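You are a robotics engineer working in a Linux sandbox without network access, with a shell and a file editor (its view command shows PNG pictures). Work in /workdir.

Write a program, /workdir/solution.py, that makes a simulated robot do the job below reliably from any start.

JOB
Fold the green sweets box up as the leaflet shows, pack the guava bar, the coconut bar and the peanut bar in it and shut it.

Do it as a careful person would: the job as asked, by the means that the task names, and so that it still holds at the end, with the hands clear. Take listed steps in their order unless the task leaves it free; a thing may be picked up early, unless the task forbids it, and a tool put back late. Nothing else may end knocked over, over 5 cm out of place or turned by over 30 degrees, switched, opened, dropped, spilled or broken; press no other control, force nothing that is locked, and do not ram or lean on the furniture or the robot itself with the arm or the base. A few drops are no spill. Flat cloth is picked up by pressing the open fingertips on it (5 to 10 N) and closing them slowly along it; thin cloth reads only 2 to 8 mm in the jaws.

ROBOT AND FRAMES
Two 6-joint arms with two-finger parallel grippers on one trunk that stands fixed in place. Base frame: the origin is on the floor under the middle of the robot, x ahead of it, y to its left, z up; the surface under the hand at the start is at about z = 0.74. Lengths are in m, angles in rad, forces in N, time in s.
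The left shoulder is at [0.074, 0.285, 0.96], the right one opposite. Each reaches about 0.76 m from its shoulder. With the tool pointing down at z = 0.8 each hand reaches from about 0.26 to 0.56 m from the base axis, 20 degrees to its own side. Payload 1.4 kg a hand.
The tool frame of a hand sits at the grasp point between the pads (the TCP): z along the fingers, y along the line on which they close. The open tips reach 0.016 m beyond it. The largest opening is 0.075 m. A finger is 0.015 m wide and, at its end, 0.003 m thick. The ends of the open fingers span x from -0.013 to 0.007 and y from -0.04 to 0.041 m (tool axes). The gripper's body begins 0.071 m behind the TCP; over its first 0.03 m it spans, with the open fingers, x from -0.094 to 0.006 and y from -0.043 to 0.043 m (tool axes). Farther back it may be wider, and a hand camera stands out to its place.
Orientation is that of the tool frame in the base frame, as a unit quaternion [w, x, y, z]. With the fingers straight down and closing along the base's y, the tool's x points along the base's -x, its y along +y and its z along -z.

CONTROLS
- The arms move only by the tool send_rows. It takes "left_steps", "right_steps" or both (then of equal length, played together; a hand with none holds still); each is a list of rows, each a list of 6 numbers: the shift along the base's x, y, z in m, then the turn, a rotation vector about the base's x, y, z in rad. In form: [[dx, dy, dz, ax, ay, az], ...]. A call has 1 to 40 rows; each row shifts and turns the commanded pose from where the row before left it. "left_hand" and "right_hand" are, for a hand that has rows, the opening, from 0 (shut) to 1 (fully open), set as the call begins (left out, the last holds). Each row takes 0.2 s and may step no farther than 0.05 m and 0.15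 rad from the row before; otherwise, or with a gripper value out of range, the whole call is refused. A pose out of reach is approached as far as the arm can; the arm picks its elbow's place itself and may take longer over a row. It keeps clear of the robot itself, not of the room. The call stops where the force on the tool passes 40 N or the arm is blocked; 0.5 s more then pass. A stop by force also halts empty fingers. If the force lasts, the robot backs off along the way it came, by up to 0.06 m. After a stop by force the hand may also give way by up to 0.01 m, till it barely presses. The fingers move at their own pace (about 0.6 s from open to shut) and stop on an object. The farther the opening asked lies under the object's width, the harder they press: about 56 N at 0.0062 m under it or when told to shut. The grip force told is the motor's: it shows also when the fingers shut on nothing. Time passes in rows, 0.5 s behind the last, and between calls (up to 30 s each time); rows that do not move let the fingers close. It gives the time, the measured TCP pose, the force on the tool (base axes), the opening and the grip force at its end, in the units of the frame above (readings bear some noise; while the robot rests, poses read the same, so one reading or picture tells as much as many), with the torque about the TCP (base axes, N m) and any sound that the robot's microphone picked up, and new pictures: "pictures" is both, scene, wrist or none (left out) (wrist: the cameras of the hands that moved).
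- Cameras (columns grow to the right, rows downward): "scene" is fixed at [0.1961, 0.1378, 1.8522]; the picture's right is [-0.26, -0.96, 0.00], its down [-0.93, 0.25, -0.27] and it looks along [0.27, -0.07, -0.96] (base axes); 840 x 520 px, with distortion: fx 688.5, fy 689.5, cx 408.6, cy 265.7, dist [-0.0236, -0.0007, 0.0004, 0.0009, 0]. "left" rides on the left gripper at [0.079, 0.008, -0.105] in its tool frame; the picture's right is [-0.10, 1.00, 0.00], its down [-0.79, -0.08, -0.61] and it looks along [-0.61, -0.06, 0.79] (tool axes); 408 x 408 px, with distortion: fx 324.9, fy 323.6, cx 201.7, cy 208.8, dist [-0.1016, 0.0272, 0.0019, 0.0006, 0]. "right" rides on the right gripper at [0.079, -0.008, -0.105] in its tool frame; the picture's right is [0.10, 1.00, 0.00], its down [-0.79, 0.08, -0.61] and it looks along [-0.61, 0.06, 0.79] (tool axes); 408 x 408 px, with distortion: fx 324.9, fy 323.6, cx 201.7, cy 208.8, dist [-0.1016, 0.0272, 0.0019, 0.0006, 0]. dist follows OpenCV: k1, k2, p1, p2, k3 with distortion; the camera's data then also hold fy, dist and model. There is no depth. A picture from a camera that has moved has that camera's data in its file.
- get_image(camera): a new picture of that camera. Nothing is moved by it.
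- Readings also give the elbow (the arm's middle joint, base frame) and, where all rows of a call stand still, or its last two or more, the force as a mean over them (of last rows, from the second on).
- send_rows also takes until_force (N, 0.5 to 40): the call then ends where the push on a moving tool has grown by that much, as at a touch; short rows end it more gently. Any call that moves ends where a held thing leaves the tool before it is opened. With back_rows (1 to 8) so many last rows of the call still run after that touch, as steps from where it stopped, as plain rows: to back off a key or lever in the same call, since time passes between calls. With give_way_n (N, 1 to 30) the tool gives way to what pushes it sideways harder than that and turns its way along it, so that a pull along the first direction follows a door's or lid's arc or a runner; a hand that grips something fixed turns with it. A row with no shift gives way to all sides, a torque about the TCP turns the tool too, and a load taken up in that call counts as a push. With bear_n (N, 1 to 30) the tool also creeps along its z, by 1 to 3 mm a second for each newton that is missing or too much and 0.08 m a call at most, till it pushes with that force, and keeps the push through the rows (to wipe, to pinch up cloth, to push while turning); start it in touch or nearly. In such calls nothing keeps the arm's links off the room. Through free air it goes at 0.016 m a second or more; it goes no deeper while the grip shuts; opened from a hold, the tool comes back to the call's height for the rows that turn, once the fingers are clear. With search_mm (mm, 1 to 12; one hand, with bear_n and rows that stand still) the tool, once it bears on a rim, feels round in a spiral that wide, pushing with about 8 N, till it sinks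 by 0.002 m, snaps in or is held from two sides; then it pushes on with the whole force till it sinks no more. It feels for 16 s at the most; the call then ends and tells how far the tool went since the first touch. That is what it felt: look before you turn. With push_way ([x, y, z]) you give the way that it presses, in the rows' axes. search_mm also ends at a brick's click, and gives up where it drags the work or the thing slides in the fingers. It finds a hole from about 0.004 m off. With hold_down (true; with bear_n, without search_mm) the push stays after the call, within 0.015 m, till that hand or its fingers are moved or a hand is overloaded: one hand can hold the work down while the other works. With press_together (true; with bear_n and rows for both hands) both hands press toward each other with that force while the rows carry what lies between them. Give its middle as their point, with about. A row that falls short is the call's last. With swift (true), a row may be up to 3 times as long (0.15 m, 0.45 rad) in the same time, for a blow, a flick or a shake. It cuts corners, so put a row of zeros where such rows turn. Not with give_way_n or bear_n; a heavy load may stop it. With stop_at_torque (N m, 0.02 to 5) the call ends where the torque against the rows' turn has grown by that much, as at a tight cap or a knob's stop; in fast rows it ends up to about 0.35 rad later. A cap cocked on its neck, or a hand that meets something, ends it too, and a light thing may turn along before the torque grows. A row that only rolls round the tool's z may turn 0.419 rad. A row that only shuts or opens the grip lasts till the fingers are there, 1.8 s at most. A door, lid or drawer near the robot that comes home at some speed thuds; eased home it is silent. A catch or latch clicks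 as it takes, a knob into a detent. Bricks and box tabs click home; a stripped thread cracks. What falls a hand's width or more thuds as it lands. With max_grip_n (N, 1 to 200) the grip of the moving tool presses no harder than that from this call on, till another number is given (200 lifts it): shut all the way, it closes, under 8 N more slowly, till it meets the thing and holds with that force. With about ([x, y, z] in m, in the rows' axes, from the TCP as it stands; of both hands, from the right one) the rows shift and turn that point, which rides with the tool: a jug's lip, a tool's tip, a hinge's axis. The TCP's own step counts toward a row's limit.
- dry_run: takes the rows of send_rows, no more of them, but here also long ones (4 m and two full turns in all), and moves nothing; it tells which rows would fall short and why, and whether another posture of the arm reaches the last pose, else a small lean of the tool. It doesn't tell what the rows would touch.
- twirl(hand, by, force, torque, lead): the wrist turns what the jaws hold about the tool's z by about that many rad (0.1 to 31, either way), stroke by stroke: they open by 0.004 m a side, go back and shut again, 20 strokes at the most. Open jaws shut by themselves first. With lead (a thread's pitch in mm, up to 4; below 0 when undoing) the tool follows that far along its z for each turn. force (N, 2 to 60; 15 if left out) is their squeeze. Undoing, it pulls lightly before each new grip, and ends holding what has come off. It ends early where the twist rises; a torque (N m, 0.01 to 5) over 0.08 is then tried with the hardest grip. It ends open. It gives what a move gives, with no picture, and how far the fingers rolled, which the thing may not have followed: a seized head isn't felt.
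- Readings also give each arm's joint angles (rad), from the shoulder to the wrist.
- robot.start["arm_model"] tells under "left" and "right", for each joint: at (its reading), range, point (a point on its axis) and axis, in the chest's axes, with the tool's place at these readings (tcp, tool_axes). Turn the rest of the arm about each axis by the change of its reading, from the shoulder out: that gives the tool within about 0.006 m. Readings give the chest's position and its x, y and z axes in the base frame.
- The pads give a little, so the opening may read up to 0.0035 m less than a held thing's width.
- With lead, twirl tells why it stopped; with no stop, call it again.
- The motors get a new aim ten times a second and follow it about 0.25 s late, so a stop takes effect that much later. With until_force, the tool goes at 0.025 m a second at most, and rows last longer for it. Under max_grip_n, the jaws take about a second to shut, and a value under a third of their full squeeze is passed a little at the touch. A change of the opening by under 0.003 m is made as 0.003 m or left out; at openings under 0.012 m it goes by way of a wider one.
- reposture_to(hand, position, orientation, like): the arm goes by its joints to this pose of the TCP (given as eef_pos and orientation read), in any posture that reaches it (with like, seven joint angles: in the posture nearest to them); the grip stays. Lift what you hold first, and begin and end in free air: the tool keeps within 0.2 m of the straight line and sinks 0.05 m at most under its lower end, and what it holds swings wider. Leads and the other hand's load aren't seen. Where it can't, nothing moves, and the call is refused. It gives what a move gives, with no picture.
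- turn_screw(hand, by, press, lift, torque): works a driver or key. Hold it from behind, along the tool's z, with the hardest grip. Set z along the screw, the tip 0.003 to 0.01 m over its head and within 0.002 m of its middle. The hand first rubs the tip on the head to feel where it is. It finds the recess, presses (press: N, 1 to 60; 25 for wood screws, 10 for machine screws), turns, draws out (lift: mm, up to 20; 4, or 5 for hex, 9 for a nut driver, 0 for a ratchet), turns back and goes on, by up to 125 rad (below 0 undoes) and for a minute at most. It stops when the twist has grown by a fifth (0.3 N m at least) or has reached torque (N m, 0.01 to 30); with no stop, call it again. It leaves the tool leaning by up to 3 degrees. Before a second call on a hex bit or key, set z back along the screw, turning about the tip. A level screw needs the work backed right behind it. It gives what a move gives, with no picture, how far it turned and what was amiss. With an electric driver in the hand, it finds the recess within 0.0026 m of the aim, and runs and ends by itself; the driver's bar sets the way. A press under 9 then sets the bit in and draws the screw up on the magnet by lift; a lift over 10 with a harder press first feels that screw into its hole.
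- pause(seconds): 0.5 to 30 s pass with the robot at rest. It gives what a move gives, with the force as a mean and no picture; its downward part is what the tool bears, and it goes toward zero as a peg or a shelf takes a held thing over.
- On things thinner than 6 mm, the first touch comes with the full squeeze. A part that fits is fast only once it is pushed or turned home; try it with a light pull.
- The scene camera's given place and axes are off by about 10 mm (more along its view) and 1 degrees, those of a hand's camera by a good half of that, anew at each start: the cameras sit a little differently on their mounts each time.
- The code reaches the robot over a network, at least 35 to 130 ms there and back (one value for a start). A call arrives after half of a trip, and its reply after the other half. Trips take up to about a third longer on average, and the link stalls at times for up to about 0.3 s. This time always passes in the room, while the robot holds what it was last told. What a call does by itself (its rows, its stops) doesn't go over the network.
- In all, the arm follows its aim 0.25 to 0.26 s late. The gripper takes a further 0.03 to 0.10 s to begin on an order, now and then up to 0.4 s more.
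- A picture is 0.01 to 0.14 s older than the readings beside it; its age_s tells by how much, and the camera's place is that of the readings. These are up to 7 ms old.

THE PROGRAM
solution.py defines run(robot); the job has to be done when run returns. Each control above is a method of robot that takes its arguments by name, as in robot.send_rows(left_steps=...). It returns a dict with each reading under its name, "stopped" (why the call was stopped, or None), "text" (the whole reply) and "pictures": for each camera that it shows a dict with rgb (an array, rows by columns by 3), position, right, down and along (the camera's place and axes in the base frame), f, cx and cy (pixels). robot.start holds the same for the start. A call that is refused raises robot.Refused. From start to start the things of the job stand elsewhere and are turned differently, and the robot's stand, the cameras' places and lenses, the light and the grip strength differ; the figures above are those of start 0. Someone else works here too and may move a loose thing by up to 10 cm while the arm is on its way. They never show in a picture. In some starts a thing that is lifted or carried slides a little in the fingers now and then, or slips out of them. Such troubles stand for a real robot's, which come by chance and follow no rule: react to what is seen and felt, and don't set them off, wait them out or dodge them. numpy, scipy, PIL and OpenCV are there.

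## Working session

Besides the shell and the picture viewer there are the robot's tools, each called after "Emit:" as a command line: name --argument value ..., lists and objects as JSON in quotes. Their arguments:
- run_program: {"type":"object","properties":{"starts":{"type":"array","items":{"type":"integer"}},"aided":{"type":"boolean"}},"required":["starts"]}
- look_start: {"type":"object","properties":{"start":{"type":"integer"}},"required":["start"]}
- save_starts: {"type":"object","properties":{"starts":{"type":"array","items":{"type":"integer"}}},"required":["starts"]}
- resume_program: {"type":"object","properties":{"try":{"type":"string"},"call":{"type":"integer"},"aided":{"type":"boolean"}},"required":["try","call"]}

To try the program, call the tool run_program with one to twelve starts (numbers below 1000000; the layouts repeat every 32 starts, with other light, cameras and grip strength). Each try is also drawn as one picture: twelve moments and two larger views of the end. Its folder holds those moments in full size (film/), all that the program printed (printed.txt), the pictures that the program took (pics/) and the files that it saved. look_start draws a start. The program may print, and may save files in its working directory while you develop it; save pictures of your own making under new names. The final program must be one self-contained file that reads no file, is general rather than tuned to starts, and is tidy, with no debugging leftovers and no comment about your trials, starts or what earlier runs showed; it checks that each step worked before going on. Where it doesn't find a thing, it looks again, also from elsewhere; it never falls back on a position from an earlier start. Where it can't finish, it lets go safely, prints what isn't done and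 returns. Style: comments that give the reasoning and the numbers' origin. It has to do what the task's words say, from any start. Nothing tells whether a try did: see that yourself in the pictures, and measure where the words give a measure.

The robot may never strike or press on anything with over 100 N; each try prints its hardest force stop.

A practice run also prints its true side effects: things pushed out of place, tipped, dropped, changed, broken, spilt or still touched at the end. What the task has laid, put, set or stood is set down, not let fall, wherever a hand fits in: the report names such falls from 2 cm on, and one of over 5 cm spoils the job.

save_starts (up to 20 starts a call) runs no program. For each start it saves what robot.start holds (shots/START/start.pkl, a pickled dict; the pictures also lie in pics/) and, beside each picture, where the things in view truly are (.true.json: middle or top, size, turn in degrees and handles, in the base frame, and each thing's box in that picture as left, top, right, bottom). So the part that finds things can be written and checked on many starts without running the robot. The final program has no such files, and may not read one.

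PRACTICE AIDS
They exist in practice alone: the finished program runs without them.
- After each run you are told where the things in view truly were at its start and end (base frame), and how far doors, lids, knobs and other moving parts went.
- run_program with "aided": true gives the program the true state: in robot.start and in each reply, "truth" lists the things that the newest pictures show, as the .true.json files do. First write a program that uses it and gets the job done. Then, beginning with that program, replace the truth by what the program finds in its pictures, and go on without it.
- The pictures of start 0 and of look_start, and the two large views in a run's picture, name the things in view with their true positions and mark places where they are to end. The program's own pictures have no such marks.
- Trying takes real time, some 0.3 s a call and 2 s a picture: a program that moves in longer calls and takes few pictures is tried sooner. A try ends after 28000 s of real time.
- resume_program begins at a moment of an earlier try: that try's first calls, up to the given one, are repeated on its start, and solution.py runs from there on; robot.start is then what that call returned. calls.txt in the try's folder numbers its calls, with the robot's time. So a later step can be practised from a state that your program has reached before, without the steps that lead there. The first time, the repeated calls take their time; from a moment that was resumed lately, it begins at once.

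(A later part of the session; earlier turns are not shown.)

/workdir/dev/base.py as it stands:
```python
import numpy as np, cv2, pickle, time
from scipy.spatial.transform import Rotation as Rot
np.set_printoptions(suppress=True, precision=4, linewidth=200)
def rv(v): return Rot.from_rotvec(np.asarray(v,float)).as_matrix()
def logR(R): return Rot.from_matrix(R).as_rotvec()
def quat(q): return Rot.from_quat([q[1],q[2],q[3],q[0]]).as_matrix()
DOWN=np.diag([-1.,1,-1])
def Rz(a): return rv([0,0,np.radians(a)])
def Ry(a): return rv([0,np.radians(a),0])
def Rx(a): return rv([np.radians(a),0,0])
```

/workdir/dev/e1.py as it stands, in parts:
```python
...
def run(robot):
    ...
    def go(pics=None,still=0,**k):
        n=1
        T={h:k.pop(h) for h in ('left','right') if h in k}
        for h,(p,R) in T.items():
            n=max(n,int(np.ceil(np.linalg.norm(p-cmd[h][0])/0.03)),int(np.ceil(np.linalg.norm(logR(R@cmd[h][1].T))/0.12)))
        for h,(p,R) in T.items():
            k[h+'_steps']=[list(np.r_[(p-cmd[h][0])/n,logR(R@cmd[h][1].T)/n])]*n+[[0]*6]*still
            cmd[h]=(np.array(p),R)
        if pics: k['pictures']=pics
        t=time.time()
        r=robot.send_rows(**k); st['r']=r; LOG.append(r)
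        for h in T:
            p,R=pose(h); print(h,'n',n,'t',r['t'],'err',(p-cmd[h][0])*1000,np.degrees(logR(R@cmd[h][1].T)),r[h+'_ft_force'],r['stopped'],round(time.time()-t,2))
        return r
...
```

View /workdir/v/a.png

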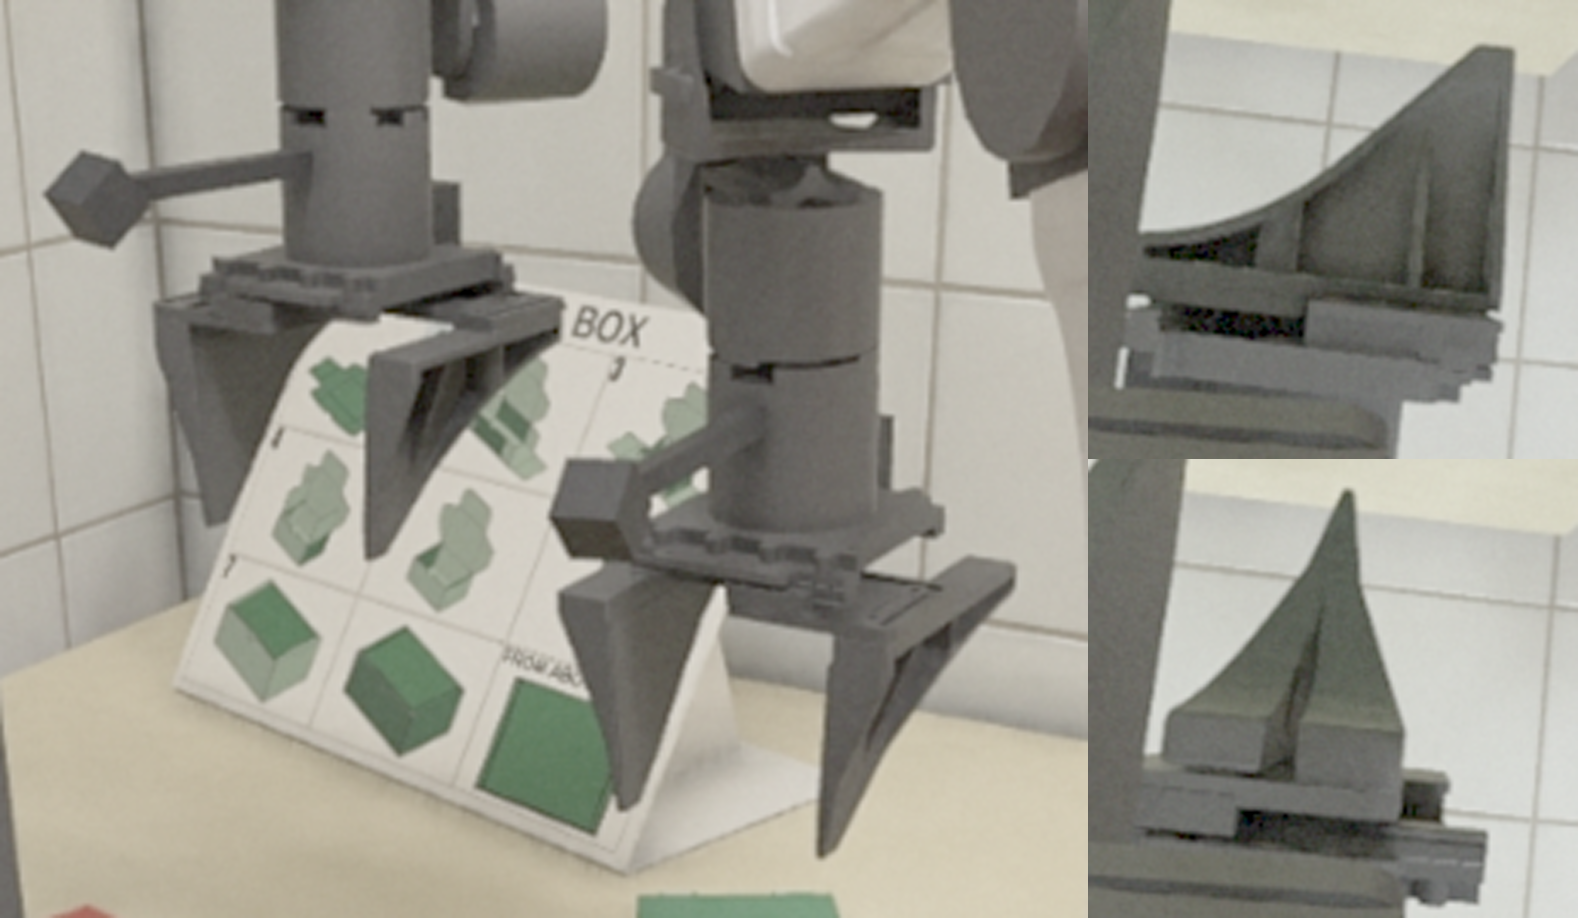

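View /workdir/runs/003_start17/film.png

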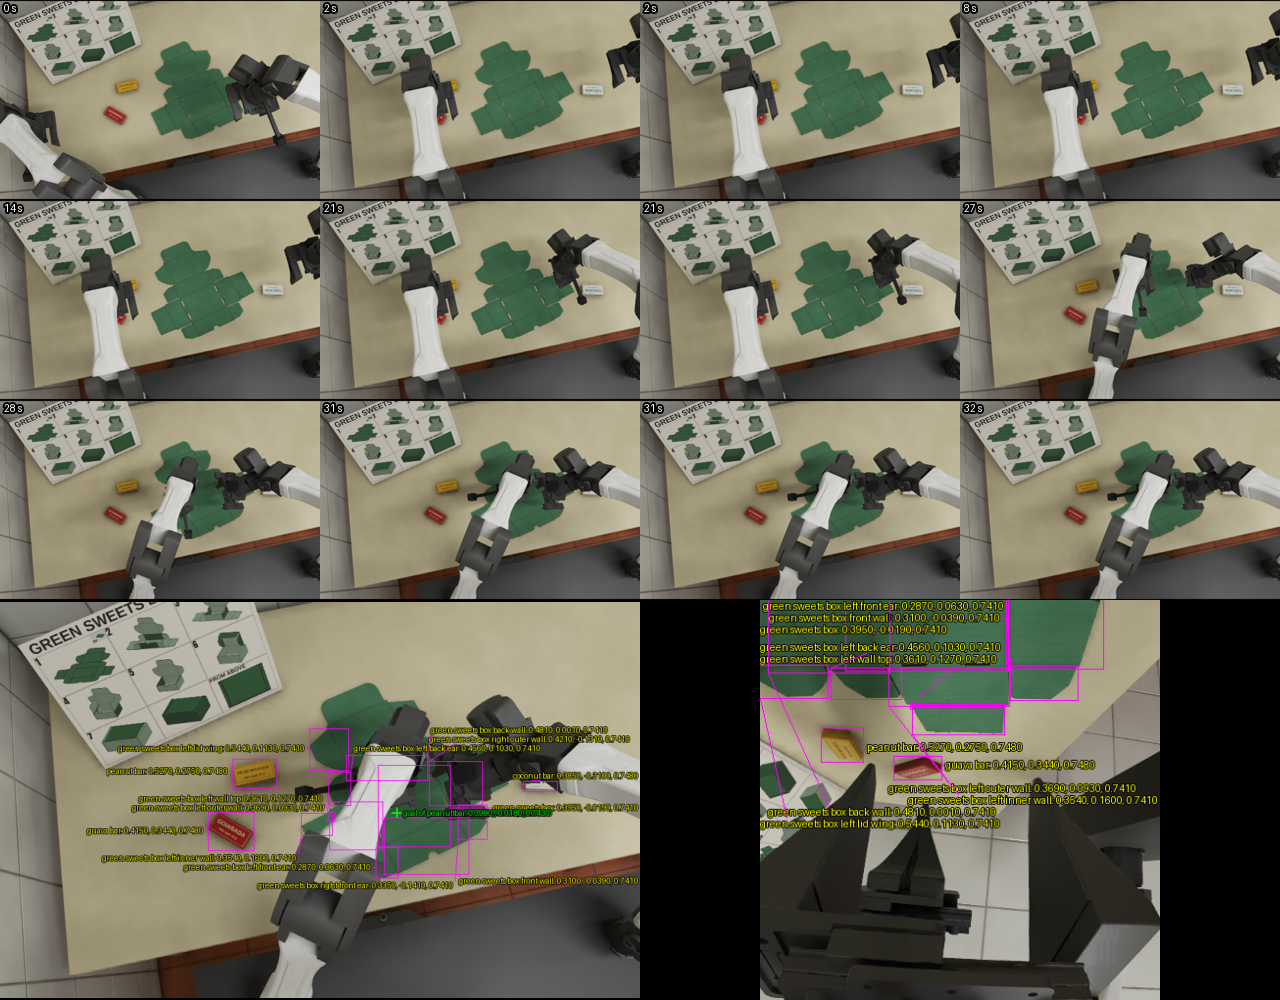

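```bash
cd /workdir; cat > dev/rect0.py <<'E'
import sys; sys.path.insert(0,'dev')
from base import *
import json
def proj(P,c):
    d=P-c['position']; x=d@c['right']; y=d@c['down']; z=d@c['along']
    x=x/z;y=y/z;k1,k2,p1,p2,k3=c['dist']; r=x*x+y*y; g=1+k1*r+k2*r*r+k3*r**3
    return np.stack([c['f']*(x*g+2*p1*x*y+p2*(r+2*x*x))+c['cx'],c['fy']*(y*g+p1*(r+2*y*y)+2*p2*x*y)+c['cy']],-1)
res=0.0005
xs=np.arange(-.24,.24,res); ys=np.arange(.31,-.14,-res)
X,Y=np.meshgrid(xs,ys)
acc=[]
L=pickle.load(open('runs/003_start17/log.pkl','rb'))
items=[]
for s in [1,17,14,6,15,30,20,22]:
    st=pickle.load(open(f'shots/{s}/start.pkl','rb')); b=json.load(open(f'shots/{s}/pics/000_scene.true.json'))['things'][0]
    items.append((st['pictures']['scene'],b))
items.insert(0,(L[0]['pictures']['scene'],L[0]['truth'][0]))
for c,b in items:
    P=np.stack([X,Y,0*X],-1)@Rz(b['yaw']).T+[b['centre'][0],b['centre'][1],.743]
    uv=proj(P,c).astype(np.float32)
    acc.append(cv2.remap(c['rgb'],uv[...,0],uv[...,1],cv2.INTER_CUBIC))
cv2.imwrite('v/r0.png',acc[0][...,::-1])
im=cv2.resize(acc[0],None,fx=1.5,fy=1.5)[...,::-1].copy()
for v in np.arange(-.24,.32,.02):
    u=int((v+.24)/res*1.5); cv2.line(im,(u,0),(u,15),(0,0,255)); cv2.putText(im,str(round(v*1000)),(u-12,28),0,.4,(0,0,255))
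    u=int((.31-v)/res*1.5); cv2.line(im,(0,u),(15,u),(0,0,255)); cv2.putText(im,str(round(v*1000)),(18,u+4),0,.4,(0,0,255))
cv2.imwrite('v/a.png',im)
E
python3 dev/rect0.py
```

```text
(no output)
```

View /workdir/v/a.png

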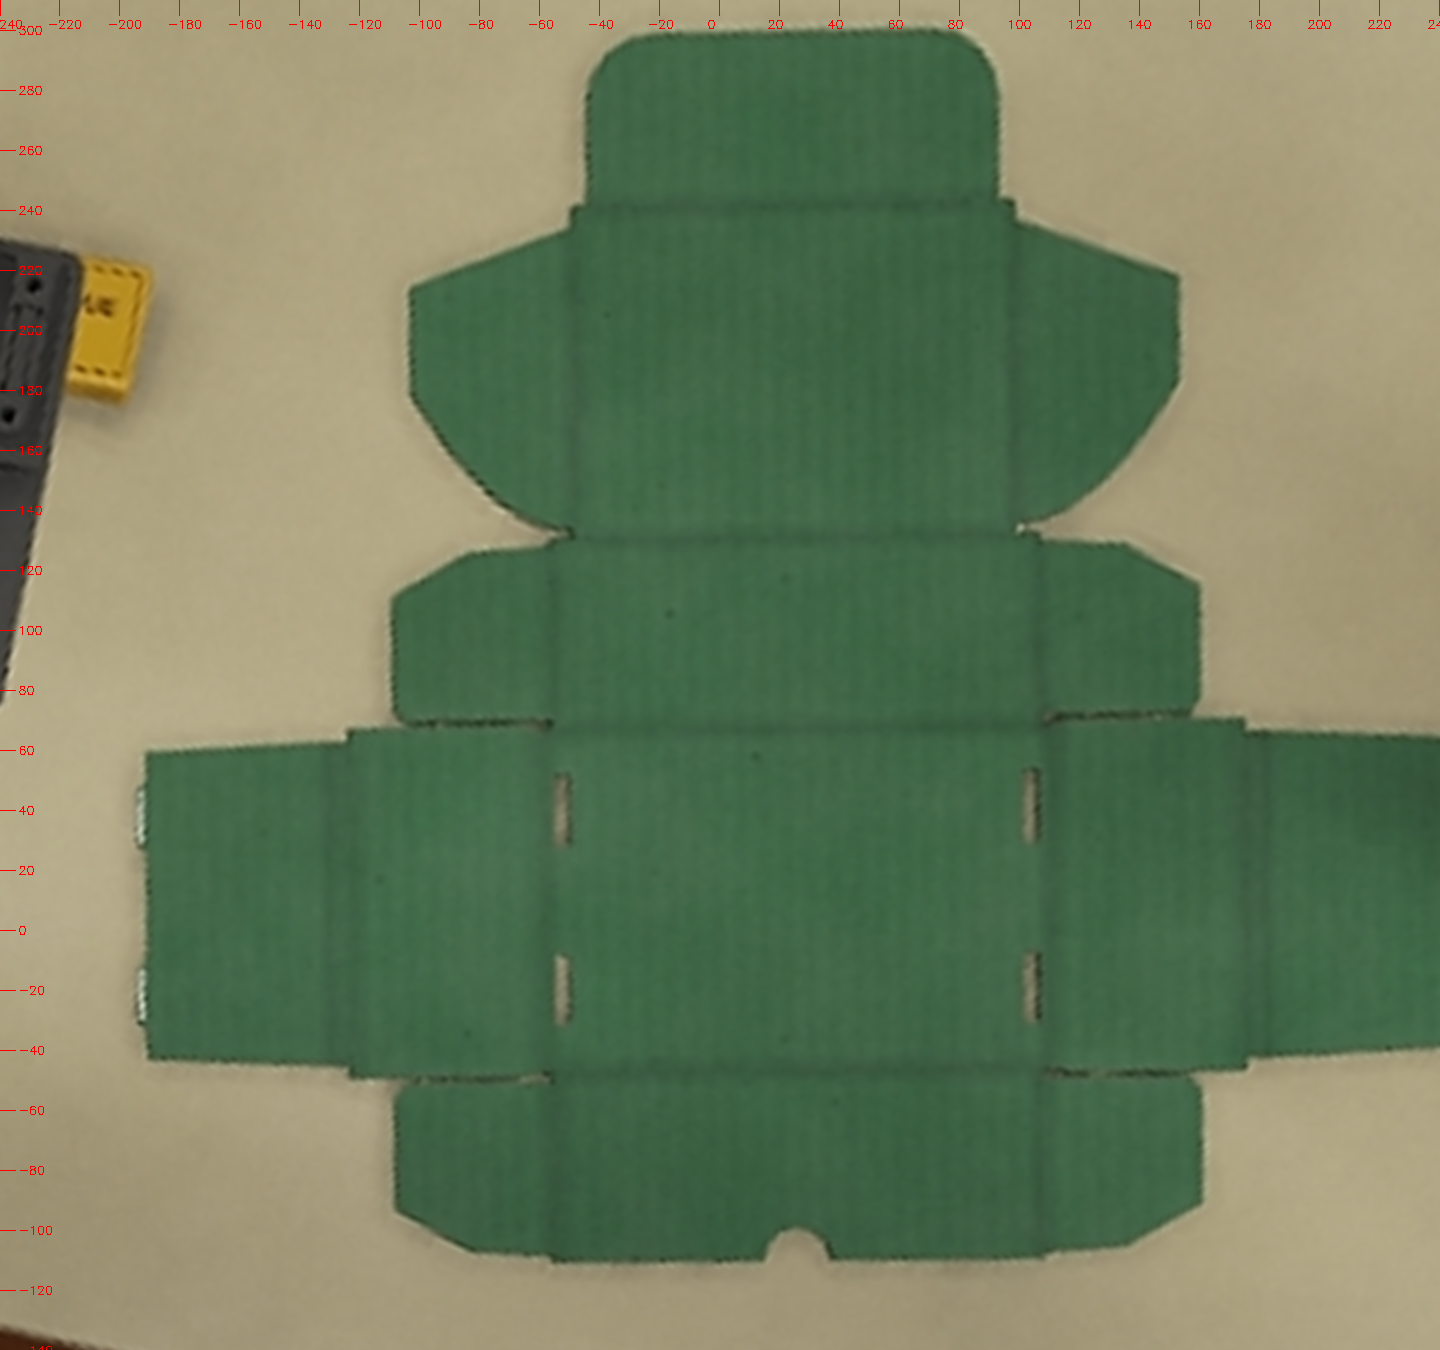

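```bash
cd /workdir; cat > dev/mini.py <<'E'
A=np.array
class Mini:
    def __init__(s,robot,cmd=None):
        s.robot=robot; s.r=robot.start; s.log=[robot.start]
        s.cmd=cmd or {h:s.pose(h) for h in ('left','right')}
    def pose(s,h): return np.array(s.r[h+'_eef_pos']),quat(s.r[h+'_orientation'])
    def go(s,pics=None,still=0,v=0.04,w=0.14,n=1,say=False,**k):
        T={h:k.pop(h) for h in ('left','right') if h in k}; cmd=s.cmd
        for h,(p,R) in T.items():
            n=max(n,int(np.ceil(np.linalg.norm(p-cmd[h][0])/v)),int(np.ceil(np.linalg.norm(logR(R@cmd[h][1].T))/w)))
        for h,(p,R) in T.items():
            k[h+'_steps']=[list(np.r_[(p-cmd[h][0])/n,logR(R@cmd[h][1].T)/n])]*n+[[0]*6]*still
            cmd[h]=(np.array(p),R)
        if pics: k['pictures']=pics
        r=s.robot.send_rows(**k); s.r=r; r['cmd']=dict(cmd); s.log.append(r)
        for h in T:
            p,R=s.pose(h)
            if say or r['stopped']: print(len(s.log)-1,h,'t',r['t'],'p',p,'err',((p-cmd[h][0])*1000).round(1),np.degrees(logR(R@cmd[h][1].T)).round(1),r[h+'_ft_force'],r['stopped'])
        return r
    def save(s): pickle.dump(s.log,open('log.pkl','wb'))
E
cat > dev/e2.py <<'E'
def run(robot):
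    m=Mini(robot); rng=np.random.default_rng(1)
    b=robot.start['truth'][0]; c=A(b['centre'])
    m.go(left=(A([.33,.3,1.0]),DOWN),right=(A([.33,-.3,1.0]),DOWN),pics='both')
    for h,sg in (('right',-1),('left',1)):
        for i in range(16):
            yaw=-sg*rng.uniform(-30,110); tilt=rng.uniform(-25,20); roll=rng.uniform(-30,30); z=rng.uniform(.8,.95)
            R=Rz(yaw)@Ry(tilt)@Rx(roll)@DOWN
            p=A([rng.uniform(.3,.42),sg*rng.uniform(-.0,.14),z])
            m.go(**{h:(p,R)},pics='wrist',still=1,say=True)
        m.go(**{h:(A([.33,sg*.3,1.0]),DOWN)})
    m.save()
E
cat dev/base.py dev/mini.py dev/e2.py > solution.py
```

```text
(no output)
```

Emit:
run_program --starts '[17,30,15]' --aided true

```text
start 17: the program ran to its end; ended at 84 s after 35 calls; force stops 0; side effects: none; picture: runs/004_start17/film.png
truly, at the start (base frame, m): green sweets box middle [0.395, -0.019, 0.741], turned -77.0 degrees; guava bar middle [0.415, 0.344, 0.748], turned -132.0 degrees; green sweets box inside top [0.399, -0.018, 0.743], turned -77.0 degrees; coconut bar middle [0.385, -0.31, 0.748], turned 76.0 degrees; peanut bar middle [0.527, 0.275, 0.748], turned -89.0 degrees; green sweets box front wall middle [0.31, -0.039, 0.741], turned to 0.0 degrees (shut 90.0, open 0.0); green sweets box right front ear middle [0.335, -0.141, 0.741], turned to -0.0 degrees (shut 90.0, open 0.0); green sweets box left front ear middle [0.287, 0.063, 0.741], turned to -0.0 degrees (shut 90.0, open 0.0); green sweets box right outer wall middle [0.421, -0.131, 0.741], turned to -0.0 degrees (shut 90.0, open 0.0); green sweets box right wall top middle [0.429, -0.165, 0.741], turned to 0.0 degrees (shut 90.0, open 0.0); green sweets box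 left outer wall middle [0.369, 0.093, 0.741], turned to -0.0 degrees (shut 90.0, open 0.0); green sweets box right inner wall middle [0.437, -0.199, 0.741], turned to 0.0 degrees (shut 90.0, open 0.0); green sweets box left wall top middle [0.361, 0.127, 0.741], turned to 0.0 degrees (shut 90.0, open 0.0); green sweets box back wall middle [0.481, 0.001, 0.741], turned to -0.0 degrees (shut 90.0, open 0.0); green sweets box right back ear middle [0.503, -0.102, 0.741], turned to 0.0 degrees (shut 90.0, open 0.0); green sweets box left inner wall middle [0.354, 0.16, 0.741], turned to 0.0 degrees (shut 90.0, open 0.0)
truly, at the end (base frame, m): green sweets box middle [0.395, -0.019, 0.741], turned -77.0 degrees; green sweets box inside top [0.399, -0.018, 0.743], turned -77.0 degrees; coconut bar middle [0.385, -0.31, 0.748], turned 76.0 degrees; peanut bar middle [0.527, 0.275, 0.748], turned -89.0 degrees; green sweets box left inner wall middle [0.354, 0.16, 0.741], turned to 0.0 degrees (shut 90.0, open 0.0); green sweets box left wall top middle [0.361, 0.127, 0.741], turned to 0.0 degrees (shut 90.0, open 0.0); green sweets box left outer wall middle [0.369, 0.093, 0.741], turned to -0.0 degrees (shut 90.0, open 0.0); green sweets box left front ear middle [0.287, 0.063, 0.741], turned to -0.0 degrees (shut 90.0, open 0.0); green sweets box left back ear middle [0.456, 0.103, 0.741], turned to 0.0 degrees (shut 90.0, open 0.0); green sweets box right inner wall middle [0.437, -0.199, 0.741], turned to 0.0 degrees (shut 90.0, open 0.0); green sweets box right wall top middle [0.429, -0.165, 0.741], turned to 0.0 degrees (shut 90.0, open 0.0); green sweets box right front ear middle [0.335, -0.141, 0.741], turned to -0.0 degrees (shut 90.0, open 0.0); green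 sweets box right outer wall middle [0.421, -0.131, 0.741], turned to -0.0 degrees (shut 90.0, open 0.0); green sweets box left lid wing middle [0.544, 0.113, 0.741], turned to 0.0 degrees (shut 90.0, open 0.0); green sweets box front wall middle [0.31, -0.039, 0.741], turned to 0.0 degrees (shut 90.0, open 0.0); green sweets box back wall middle [0.481, 0.001, 0.741], turned to -0.0 degrees (shut 90.0, open 0.0)
truly, parts that move: green sweets box front wall turns from 90 (shut) to 0 (open) degrees: 0 at the start, 0 to 0 on the way, 0 at the end; green sweets box right front ear turns from 90 (shut) to 0 (open) degrees: -0 at the start, -0 to -0 on the way, -0 at the end; green sweets box left front ear turns from 90 (shut) to 0 (open) degrees: -0 at the start, -0 to -0 on the way, -0 at the end; green sweets box right outer wall turns from 90 (shut) to 0 (open) degrees: -0 at the start, -0 to -0 on the way, -0 at the end; green sweets box right wall top turns from 90 (shut) to 0 (open) degrees: 0 at the start, 0 to 0 on the way, 0 at the end; green sweets box left outer wall turns from 90 (shut) to 0 (open) degrees: -0 at the start, -0 to -0 on the way, -0 at the end; green sweets box right inner wall turns from 90 (shut) to 0 (open) degrees: 0 at the start, 0 to 0 on the way, 0 at the end; green sweets box left wall top turns from 90 (shut) to 0 (open) degrees: 0 at the start, 0 to 0 on the way, 0 at the end
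p [ 0.3229 -0.1877  0.9357] err [ -0.1 -75.4  17.6] [  5.9  -1.7 -15.4] [1.5, -0.1, 0.7] None
11 right t 27.0 p [ 0.404  -0.1456  0.9453] err [ -1.2 -79.5  16.1] [ 12.8   2.  -11. ] [1.7, 0.6, 0.4] None
12 right t 28.2 p [ 0.3947 -0.1177  0.9256] err [ -5.6 -78.2  17.6] [14.   1.2 -9.9] [-1.6, -1.5, 0.1] None
13 right t 29.9 p [ 0.313  -0.1464  0.9569] err [ -5.1 -78.9  12.3] [  6.7   1.7 -14.7] [-0.9, 0.5, -1.0] None
14 right t 33.1 p [ 0.3792 -0.2059  0.8276] err [ -1.6 -77.2  23.9] [  1.7   9.8 -14. ] [1.2, -0.2, 0.3] None
15 right t 34.5 p [ 0.3876 -0.1107  0.8571] err [ -4.6 -81.1  20.3] [  3.1   4.1 -15.3] [0.6, -0.3, 0.3] None
16 right t 36.4 p [ 0.3394 -0.1279  0.8365] err [ -5.6 -83.6  11.8] [ -1.   13.7 -10. ] [0.8, 0.6, -1.1] None
17 right t 38.2 p [ 0.3281 -0.1407  0.8164] err [ -3.4 -81.7  15.5] [10.2  9.1 -9.9] [1.8, -0.1, -0.4] None
19 left t 42.8 p [0.375  0.0626 0.9095] err [-3.5  2.2  0.7] [ 0.6 -0.3 -0.3] [-2.3, 1.9, -0.3] None
20 left t 46.5 p [0.3654 0.0293 0.8455] err [ 0.2  1.8 -5.8] [0.3 1.3 0.5] [1.7, -1.5, -0.3] None
21 left t 48.6 p [0.3322 0.1082 0.8125] err [1.3 1.4 1.5] [ 0.  -0.4  0. ] [-1.8, 1.3, -0.3] None
22 left t 50.6 p [0.3738 0.067  0.8557] err [-6.   3.2 -7.4] [ 0.8  2.  -0.5] [0.3, -0.2, -2.0] None
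23 left t 52.6 p [0.3547 0.0523 0.8582] err [0.9 0.8 3.4] [-0.8  0.3  0.3] [-1.9, 3.0, -0.6] None
24 left t 55.5 p [0.3374 0.0806 0.8448] err [-0.2 -0.1 -2.3] [ 0.6  0.5 -0.5] [0.8, -1.5, -0.6] None
25 left t 59.5 p [0.3719 0.1279 0.9118] err [ 0.3 -0.6 -2.1] [0.1 0.8 0.5] [1.3, -1.1, -0.3] None
26 left t 62.0 p [0.3251 0.0201 0.8756] err [-0.4  1.5  2.3] [-0.1 -0.8 -0.7] [-4.5, 2.8, -0.7] None
27 left t 63.2 p [0.3483 0.0204 0.9033] err [-14.8  -0.5 -12. ] [-7.2  0.5 -8.7] [-1.6, 0.9, 0.2] None
28 left t 65.9 p [0.3012 0.1025 0.9106] err [-13.7  -0.2 -16.4] [-2.2  4.4 -9.4] [3.1, -1.7, -0.4] None
29 left t 69.6 p [0.3334 0.1348 0.9096] err [-13.4  -1.7 -16.6] [ -2.6  -3.6 -10. ] [1.5, -1.1, -0.4] None
30 left t 72.2 p [0.3344 0.1322 0.8322] err [-13.1   0.5 -14.1] [-4.   3.2 -8.8] [-1.4, 1.8, -0.4] None
31 left t 74.5 p [0.3615 0.0639 0.8399] err [-15.5  10.6 -14.1] [ -9.2  -0.1 -14.5] [-3.6, 2.2, 0.5] None
32 left t 76.7 p [0.3992 0.0495 0.8517] err [-17.4   9.5 -22.3] [ -6.5  -7.7 -12.1] [2.1, -0.6, -0.3] None
33 left t 78.9 p [0.2886 0.0491 0.9155] err [-13.4   6.6 -20.3] [ -9.    0.7 -14. ] [2.4, -1.9, -0.5] None
34 left t 80.9 p [0.3798 0.096  0.8713] err [-16.9   7.8 -19.6] [  2.3   0.  -16.6] [0.7, -1.9, 0.8] None

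start 30: the program ran to its end; ended at 82 s after 35 calls; force stops 0; side effects: none; picture: runs/004_start30/film.png
truly, at the start (base frame, m): green sweets box middle [0.432, 0.004, 0.741], turned -106.0 degrees; guava bar middle [0.456, 0.324, 0.748], turned 105.0 degrees; green sweets box inside top [0.436, 0.003, 0.743], turned -106.0 degrees; coconut bar middle [0.39, -0.431, 0.748], turned -174.0 degrees; peanut bar middle [0.607, 0.174, 0.748], turned -13.0 degrees; green sweets box right front ear middle [0.32, -0.073, 0.741], turned to -0.0 degrees (shut 90.0, open 0.0); green sweets box right inner wall middle [0.382, -0.173, 0.741], turned to 0.0 degrees (shut 90.0, open 0.0); green sweets box right wall top middle [0.391, -0.14, 0.741], turned to 0.0 degrees (shut 90.0, open 0.0); green sweets box right outer wall middle [0.401, -0.107, 0.741], turned to -0.0 degrees (shut 90.0, open 0.0); green sweets box front wall middle [0.348, 0.028, 0.741], turned to 0.0 degrees (shut 90.0, open 0.0); green sweets box right back ear middle [0.487, -0.121, 0.741], turned to 0.0 degrees (shut 90.0, open 0.0); green sweets box back wall middle [0.517, -0.02, 0.741], turned to -0.0 degrees (shut 90.0, open 0.0); green sweets box right lid wing middle [0.574, -0.136, 0.741], turned to 0.0 degrees (shut 90.0, open 0.0); green sweets box left front ear middle [0.378, 0.129, 0.741], turned to -0.0 degrees (shut 90.0, open 0.0); green sweets box left outer wall middle [0.464, 0.114, 0.741], turned to -0.0 degrees (shut 90.0, open 0.0); green sweets box lid middle [0.6, -0.044, 0.741], turned to -0.0 degrees (shut 90.0, open 0.0)
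truly, at the end (base frame, m): green sweets box middle [0.432, 0.004, 0.741], turned -106.0 degrees; guava bar middle [0.456, 0.324, 0.748], turned 105.0 degrees; green sweets box inside top [0.436, 0.003, 0.743], turned -106.0 degrees; coconut bar middle [0.39, -0.431, 0.748], turned -174.0 degrees; peanut bar middle [0.607, 0.174, 0.748], turned -13.0 degrees; green sweets box left front ear middle [0.378, 0.129, 0.741], turned to -0.0 degrees (shut 90.0, open 0.0); green sweets box left inner wall middle [0.483, 0.181, 0.741], turned to 0.0 degrees (shut 90.0, open 0.0); green sweets box left wall top middle [0.474, 0.148, 0.741], turned to 0.0 degrees (shut 90.0, open 0.0); green sweets box left outer wall middle [0.464, 0.114, 0.741], turned to -0.0 degrees (shut 90.0, open 0.0); green sweets box right inner wall middle [0.382, -0.173, 0.741], turned to 0.0 degrees (shut 90.0, open 0.0); green sweets box front wall middle [0.348, 0.028, 0.741], turned to 0.0 degrees (shut 90.0, open 0.0); green sweets box right wall top middle [0.391, -0.14, 0.741], turned to 0.0 degrees (shut 90.0, open 0.0); green sweets box right outer wall middle [0.401, -0.107, 0.741], turned to -0.0 degrees (shut 90.0, open 0.0); green sweets box left back ear middle [0.545, 0.081, 0.741], turned to 0.0 degrees (shut 90.0, open 0.0); green sweets box right back ear middle [0.487, -0.121, 0.741], turned to 0.0 degrees (shut 90.0, open 0.0); green sweets box right front ear middle [0.32, -0.073, 0.741], turned to -0.0 degrees (shut 90.0, open 0.0)
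truly, parts that move: green sweets box right front ear turns from 90 (shut) to 0 (open) degrees: -0 at the start, -0 to -0 on the way, -0 at the end; green sweets box right inner wall turns from 90 (shut) to 0 (open) degrees: 0 at the start, 0 to 0 on the way, 0 at the end; green sweets box right wall top turns from 90 (shut) to 0 (open) degrees: 0 at the start, 0 to 0 on the way, 0 at the end; green sweets box right outer wall turns from 90 (shut) to 0 (open) degrees: -0 at the start, -0 to -0 on the way, -0 at the end; green sweets box front wall turns from 90 (shut) to 0 (open) degrees: 0 at the start, 0 to 0 on the way, 0 at the end; green sweets box right back ear turns from 90 (shut) to 0 (open) degrees: 0 at the start, 0 to 0 on the way, 0 at the end; green sweets box back wall turns from 90 (shut) to 0 (open) degrees: -0 at the start, -0 to -0 on the way, -0 at the end; green sweets box right lid wing turns from 90 (shut) to 0 (open) degrees: 0 at the start, 0 to 0 on the way, 0 at the end
0.3213 -0.1905  0.9356] err [ -1.7 -78.2  17.5] [  6.2  -1.4 -16. ] [0.9, 0.7, -0.7] None
11 right t 26.3 p [ 0.4017 -0.1486  0.9463] err [ -3.5 -82.5  17.1] [ 13.3   2.4 -11.6] [1.4, 0.1, 0.5] None
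12 right t 27.4 p [ 0.3933 -0.1212  0.9287] err [ -7.  -81.7  20.7] [ 14.6   1.4 -10.6] [-1.5, -0.2, -0.2] None
13 right t 29.0 p [ 0.3118 -0.1481  0.957 ] err [ -6.3 -80.6  12.4] [  7.3   1.5 -14.9] [-0.6, 0.2, -0.8] None
14 right t 32.2 p [ 0.3781 -0.2089  0.8283] err [ -2.7 -80.2  24.6] [  1.4  10.4 -14.6] [-1.4, -1.5, 0.7] None
15 right t 33.4 p [ 0.3861 -0.114   0.8585] err [ -6.1 -84.4  21.7] [  2.9   4.1 -16.3] [-5.4, -3.6, 0.3] None
16 right t 35.1 p [ 0.34   -0.1316  0.8382] err [ -5.  -87.3  13.5] [ -1.   14.2 -10.6] [2.7, 0.8, 0.0] None
17 right t 36.9 p [ 0.3275 -0.1442  0.8159] err [ -4.  -85.2  15. ] [ 10.4   9.6 -10.4] [1.8, 0.0, -0.8] None
19 left t 41.5 p [0.3791 0.0632 0.9108] err [0.6 2.8 2. ] [ 0.4 -0.5 -0.3] [-4.0, 1.0, -0.5] None
20 left t 45.0 p [0.364  0.0293 0.8461] err [-1.2  1.8 -5.2] [0.4 1.  0.6] [1.8, -1.9, -0.5] None
21 left t 47.0 p [0.3298 0.1075 0.8119] err [-1.1  0.7  0.9] [ 0.4 -0.4  0.2] [-1.9, 0.1, -0.4] None
22 left t 49.0 p [0.3728 0.0661 0.8551] err [-7.   2.3 -8. ] [ 0.5  1.5 -0.4] [0.4, -0.5, -1.1] None
23 left t 51.0 p [0.3534 0.0527 0.8584] err [-0.4  1.2  3.6] [-0.9  0.1 -0.2] [-1.8, 1.9, 0.5] None
24 left t 53.7 p [0.3376 0.0819 0.8442] err [ 0.   1.2 -2.9] [ 0.5  0.4 -0.3] [1.3, -1.9, -1.2] None
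25 left t 57.7 p [0.3727 0.1284 0.9098] err [ 1.1 -0.1 -4.1] [0.  0.8 0.5] [1.8, -1.0, -0.4] None
26 left t 60.1 p [0.3257 0.0205 0.8783] err [0.2 1.9 5. ] [-0.3 -0.8 -0.6] [-3.0, 1.5, -0.5] None
27 left t 61.2 p [0.359  0.0101 0.9002] err [ -4.1 -10.8 -15.1] [-9.1 -2.2 -9.1] [0.3, 0.7, -0.4] None
28 left t 63.8 p [0.3006 0.1029 0.9104] err [-14.3   0.2 -16.6] [-2.5  4.3 -9.3] [1.3, -1.6, 0.0] None
29 left t 67.4 p [0.3322 0.1343 0.9081] err [-14.6  -2.2 -18.1] [ -2.6  -3.6 -10. ] [-0.5, 1.1, -0.7] None
30 left t 70.0 p [0.3333 0.1325 0.8329] err [-14.2   0.8 -13.4] [-4.3  3.4 -8.9] [-1.7, 1.6, 0.0] None
31 left t 72.1 p [0.3704 0.0569 0.8334] err [ -6.6   3.6 -20.6] [-10.7  -3.1 -14.6] [-6.2, 4.7, 0.1] None
32 left t 74.3 p [0.3984 0.0488 0.8518] err [-18.2   8.8 -22.2] [ -6.4  -7.6 -11.9] [1.7, -1.4, -0.5] None
33 left t 76.5 p [0.2867 0.0517 0.9167] err [-15.3   9.2 -19.1] [ -8.5   0.9 -13.3] [2.1, -1.4, -0.1] None
34 left t 78.4 p [0.3776 0.0945 0.8719] err [-19.1   6.3 -19. ] [  2.2   0.2 -16.3] [1.8, -1.1, 0.4] None

start 15: the program ran to its end; ended at 82 s after 35 calls; force stops 0; side effects: none; picture: runs/004_start15/film.png
truly, at the start (base frame, m): green sweets box middle [0.458, -0.019, 0.741], turned -160.0 degrees; guava bar middle [0.429, 0.255, 0.748], turned -56.0 degrees; green sweets box inside top [0.459, -0.022, 0.743], turned -160.0 degrees; coconut bar middle [0.465, -0.351, 0.748], turned -177.0 degrees; peanut bar middle [0.536, 0.236, 0.748], turned -78.0 degrees; green sweets box right inner wall middle [0.285, -0.083, 0.741], turned to -0.0 degrees (shut 90.0, open 0.0); green sweets box right wall top middle [0.317, -0.071, 0.741], turned to -0.0 degrees (shut 90.0, open 0.0); green sweets box right outer wall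 middle [0.35, -0.059, 0.741], turned to -0.0 degrees (shut 90.0, open 0.0); green sweets box right back ear middle [0.39, -0.136, 0.741], turned to 0.0 degrees (shut 90.0, open 0.0); green sweets box right lid wing middle [0.429, -0.216, 0.741], turned to 0.0 degrees (shut 90.0, open 0.0); green sweets box right front ear middle [0.329, 0.026, 0.741], turned to -0.0 degrees (shut 90.0, open 0.0); green sweets box back wall middle [0.489, -0.101, 0.741], turned to -0.0 degrees (shut 90.0, open 0.0); green sweets box lid middle [0.519, -0.182, 0.741], turned to -0.0 degrees (shut 90.0, open 0.0); green sweets box front wall middle [0.427, 0.064, 0.741], turned to 0.0 degrees (shut 90.0, open 0.0); green sweets box tuck flap middle [0.547, -0.26, 0.741], turned to -0.0 degrees (shut 90.0, open 0.0); green sweets box left back ear middle [0.586, -0.063, 0.741], turned to 0.0 degrees (shut 90.0, open 0.0)
truly, at the end (base frame, m): green sweets box middle [0.458, -0.019, 0.741], turned -160.0 degrees; guava bar middle [0.429, 0.255, 0.748], turned -56.0 degrees; green sweets box inside top [0.459, -0.022, 0.743], turned -160.0 degrees; coconut bar middle [0.465, -0.351, 0.748], turned -177.0 degrees; peanut bar middle [0.536, 0.236, 0.748], turned -78.0 degrees; green sweets box right lid wing middle [0.429, -0.216, 0.741], turned to 0.0 degrees (shut 90.0, open 0.0); green sweets box front wall middle [0.427, 0.064, 0.741], turned to 0.0 degrees (shut 90.0, open 0.0); green sweets box right front ear middle [0.329, 0.026, 0.741], turned to -0.0 degrees (shut 90.0, open 0.0); green sweets box tuck flap middle [0.547, -0.26, 0.741], turned to -0.0 degrees (shut 90.0, open 0.0); green sweets box right back ear middle [0.39, -0.136, 0.741], turned to 0.0 degrees (shut 90.0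, open 0.0); green sweets box left front ear middle [0.526, 0.099, 0.741], turned to -0.0 degrees (shut 90.0, open 0.0); green sweets box lid middle [0.519, -0.182, 0.741], turned to -0.0 degrees (shut 90.0, open 0.0); green sweets box right inner wall middle [0.285, -0.083, 0.741], turned to -0.0 degrees (shut 90.0, open 0.0); green sweets box right wall top middle [0.317, -0.071, 0.741], turned to -0.0 degrees (shut 90.0, open 0.0); green sweets box right outer wall middle [0.35, -0.059, 0.741], turned to -0.0 degrees (shut 90.0, open 0.0); green sweets box back wall middle [0.489, -0.101, 0.741], turned to -0.0 degrees (shut 90.0, open 0.0)
truly, parts that move: green sweets box right inner wall turns from 90 (shut) to 0 (open) degrees: -0 at the start, -0 to -0 on the way, -0 at the end; green sweets box right wall top turns from 90 (shut) to 0 (open) degrees: -0 at the start, -0 to -0 on the way, -0 at the end; green sweets box right outer wall turns from 90 (shut) to 0 (open) degrees: -0 at the start, -0 to -0 on the way, -0 at the end; green sweets box right back ear turns from 90 (shut) to 0 (open) degrees: 0 at the start, 0 to 0 on the way, 0 at the end; green sweets box right lid wing turns from 90 (shut) to 0 (open) degrees: 0 at the start, 0 to 0 on the way, 0 at the end; green sweets box right front ear turns from 90 (shut) to 0 (open) degrees: -0 at the start, -0 to -0 on the way, -0 at the end; green sweets box back wall turns from 90 (shut) to 0 (open) degrees: -0 at the start, -0 to -0 on the way, -0 at the end; green sweets box lid turns from 90 (shut) to 0 (open) degrees: -0 at the start, -0 to -0 on the way, -0 at the end
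19 -0.187   0.9337] err [ -1.1 -74.7  15.6] [  5.6  -1.3 -15.2] [1.3, 0.4, 0.4] None
11 right t 26.3 p [ 0.402  -0.143   0.9453] err [ -3.2 -76.9  16.1] [ 12.8   1.9 -10.9] [2.9, -0.6, 0.2] None
12 right t 27.5 p [ 0.3915 -0.1178  0.9243] err [ -8.8 -78.3  16.3] [13.8  1.6 -9.7] [-0.7, -1.5, 0.3] None
13 right t 29.1 p [ 0.3126 -0.1445  0.9569] err [ -5.5 -77.   12.3] [  6.7   1.8 -14.3] [-0.5, 0.3, -1.4] None
14 right t 32.3 p [ 0.38   -0.2027  0.8276] err [ -0.8 -74.   23.9] [  1.6   9.1 -13.9] [1.0, 1.1, 0.5] None
15 right t 33.5 p [ 0.3867 -0.1099  0.8566] err [ -5.5 -80.3  19.8] [  3.1   4.3 -15. ] [-7.6, -4.1, -1.0] None
16 right t 35.2 p [ 0.3401 -0.1263  0.8373] err [ -4.9 -82.   12.6] [-0.4 13.2 -9.9] [2.5, 1.2, -0.8] None
17 right t 37.1 p [ 0.3277 -0.1406  0.8151] err [ -3.8 -81.6  14.2] [10.1  8.6 -9.5] [1.1, 0.5, -0.1] None
19 left t 41.6 p [0.3775 0.0646 0.9112] err [-1.   4.2  2.4] [ 0.5 -0.2 -0.2] [-2.2, 0.8, -1.6] None
20 left t 45.2 p [0.3644 0.0303 0.8456] err [-0.8  2.8 -5.7] [0.2 1.1 0.7] [1.6, -2.4, -0.5] None
21 left t 47.2 p [0.3289 0.1074 0.8142] err [-2.   0.6  3.2] [ 0.4 -0.4  0.2] [-1.2, -0.2, -0.2] None
22 left t 49.2 p [0.3737 0.0659 0.8559] err [-6.1  2.1 -7.2] [ 0.5  1.5 -0.8] [-1.4, 0.1, -1.3] None
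23 left t 51.2 p [0.3536 0.0533 0.8575] err [-0.2  1.8  2.7] [-0.7  0.3 -0.1] [-0.4, 1.1, -0.2] None
24 left t 54.0 p [0.3373 0.0811 0.8447] err [-0.3  0.4 -2.4] [ 0.5  0.5 -0.4] [1.9, -1.4, -0.3] None
25 left t 58.0 p [0.3718 0.1292 0.9114] err [ 0.2  0.7 -2.5] [-0.   0.4  0.4] [1.5, -1.1, 0.7] None
26 left t 60.4 p [0.3247 0.0185 0.8753] err [-0.8 -0.1  2. ] [ 0.2 -0.8 -1.1] [-2.8, 2.1, -0.3] None
27 left t 61.6 p [0.3469 0.0191 0.9031] err [-16.2  -1.8 -12.2] [-7.1  0.8 -8.9] [-3.6, 3.1, -0.4] None
28 left t 64.2 p [0.3001 0.1033 0.9094] err [-14.8   0.6 -17.6] [-2.5  4.  -9. ] [2.0, -1.3, -0.2] None
29 left t 67.7 p [0.3329 0.1354 0.9091] err [-13.9  -1.1 -17.1] [ -2.5  -3.4 -10.3] [2.0, -1.6, -0.2] None
30 left t 70.3 p [0.3349 0.1333 0.833 ] err [-12.6   1.6 -13.3] [-4.1  3.3 -8.5] [-1.3, 1.4, 0.0] None
31 left t 72.5 p [0.3613 0.0651 0.8416] err [-15.7  11.8 -12.4] [ -9.   -0.2 -15.2] [-3.4, 2.0, -0.3] None
32 left t 74.7 p [0.3988 0.0514 0.8512] err [-17.8  11.4 -22.8] [ -6.4  -8.  -12.4] [1.4, -1.2, -0.2] None
33 left t 76.9 p [0.2879 0.0537 0.9159] err [-14.1  11.2 -19.9] [ -8.9   0.8 -14.2] [2.1, -1.8, -0.5] None
34 left t 78.9 p [0.3792 0.0965 0.8718] err [-17.5   8.3 -19.1] [  2.3   0.1 -16.9] [2.0, -0.9, -0.1] None
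```

```bash
ls /workdir/runs
```

```text
003_start17
004_start15
004_start17
004_start30
```

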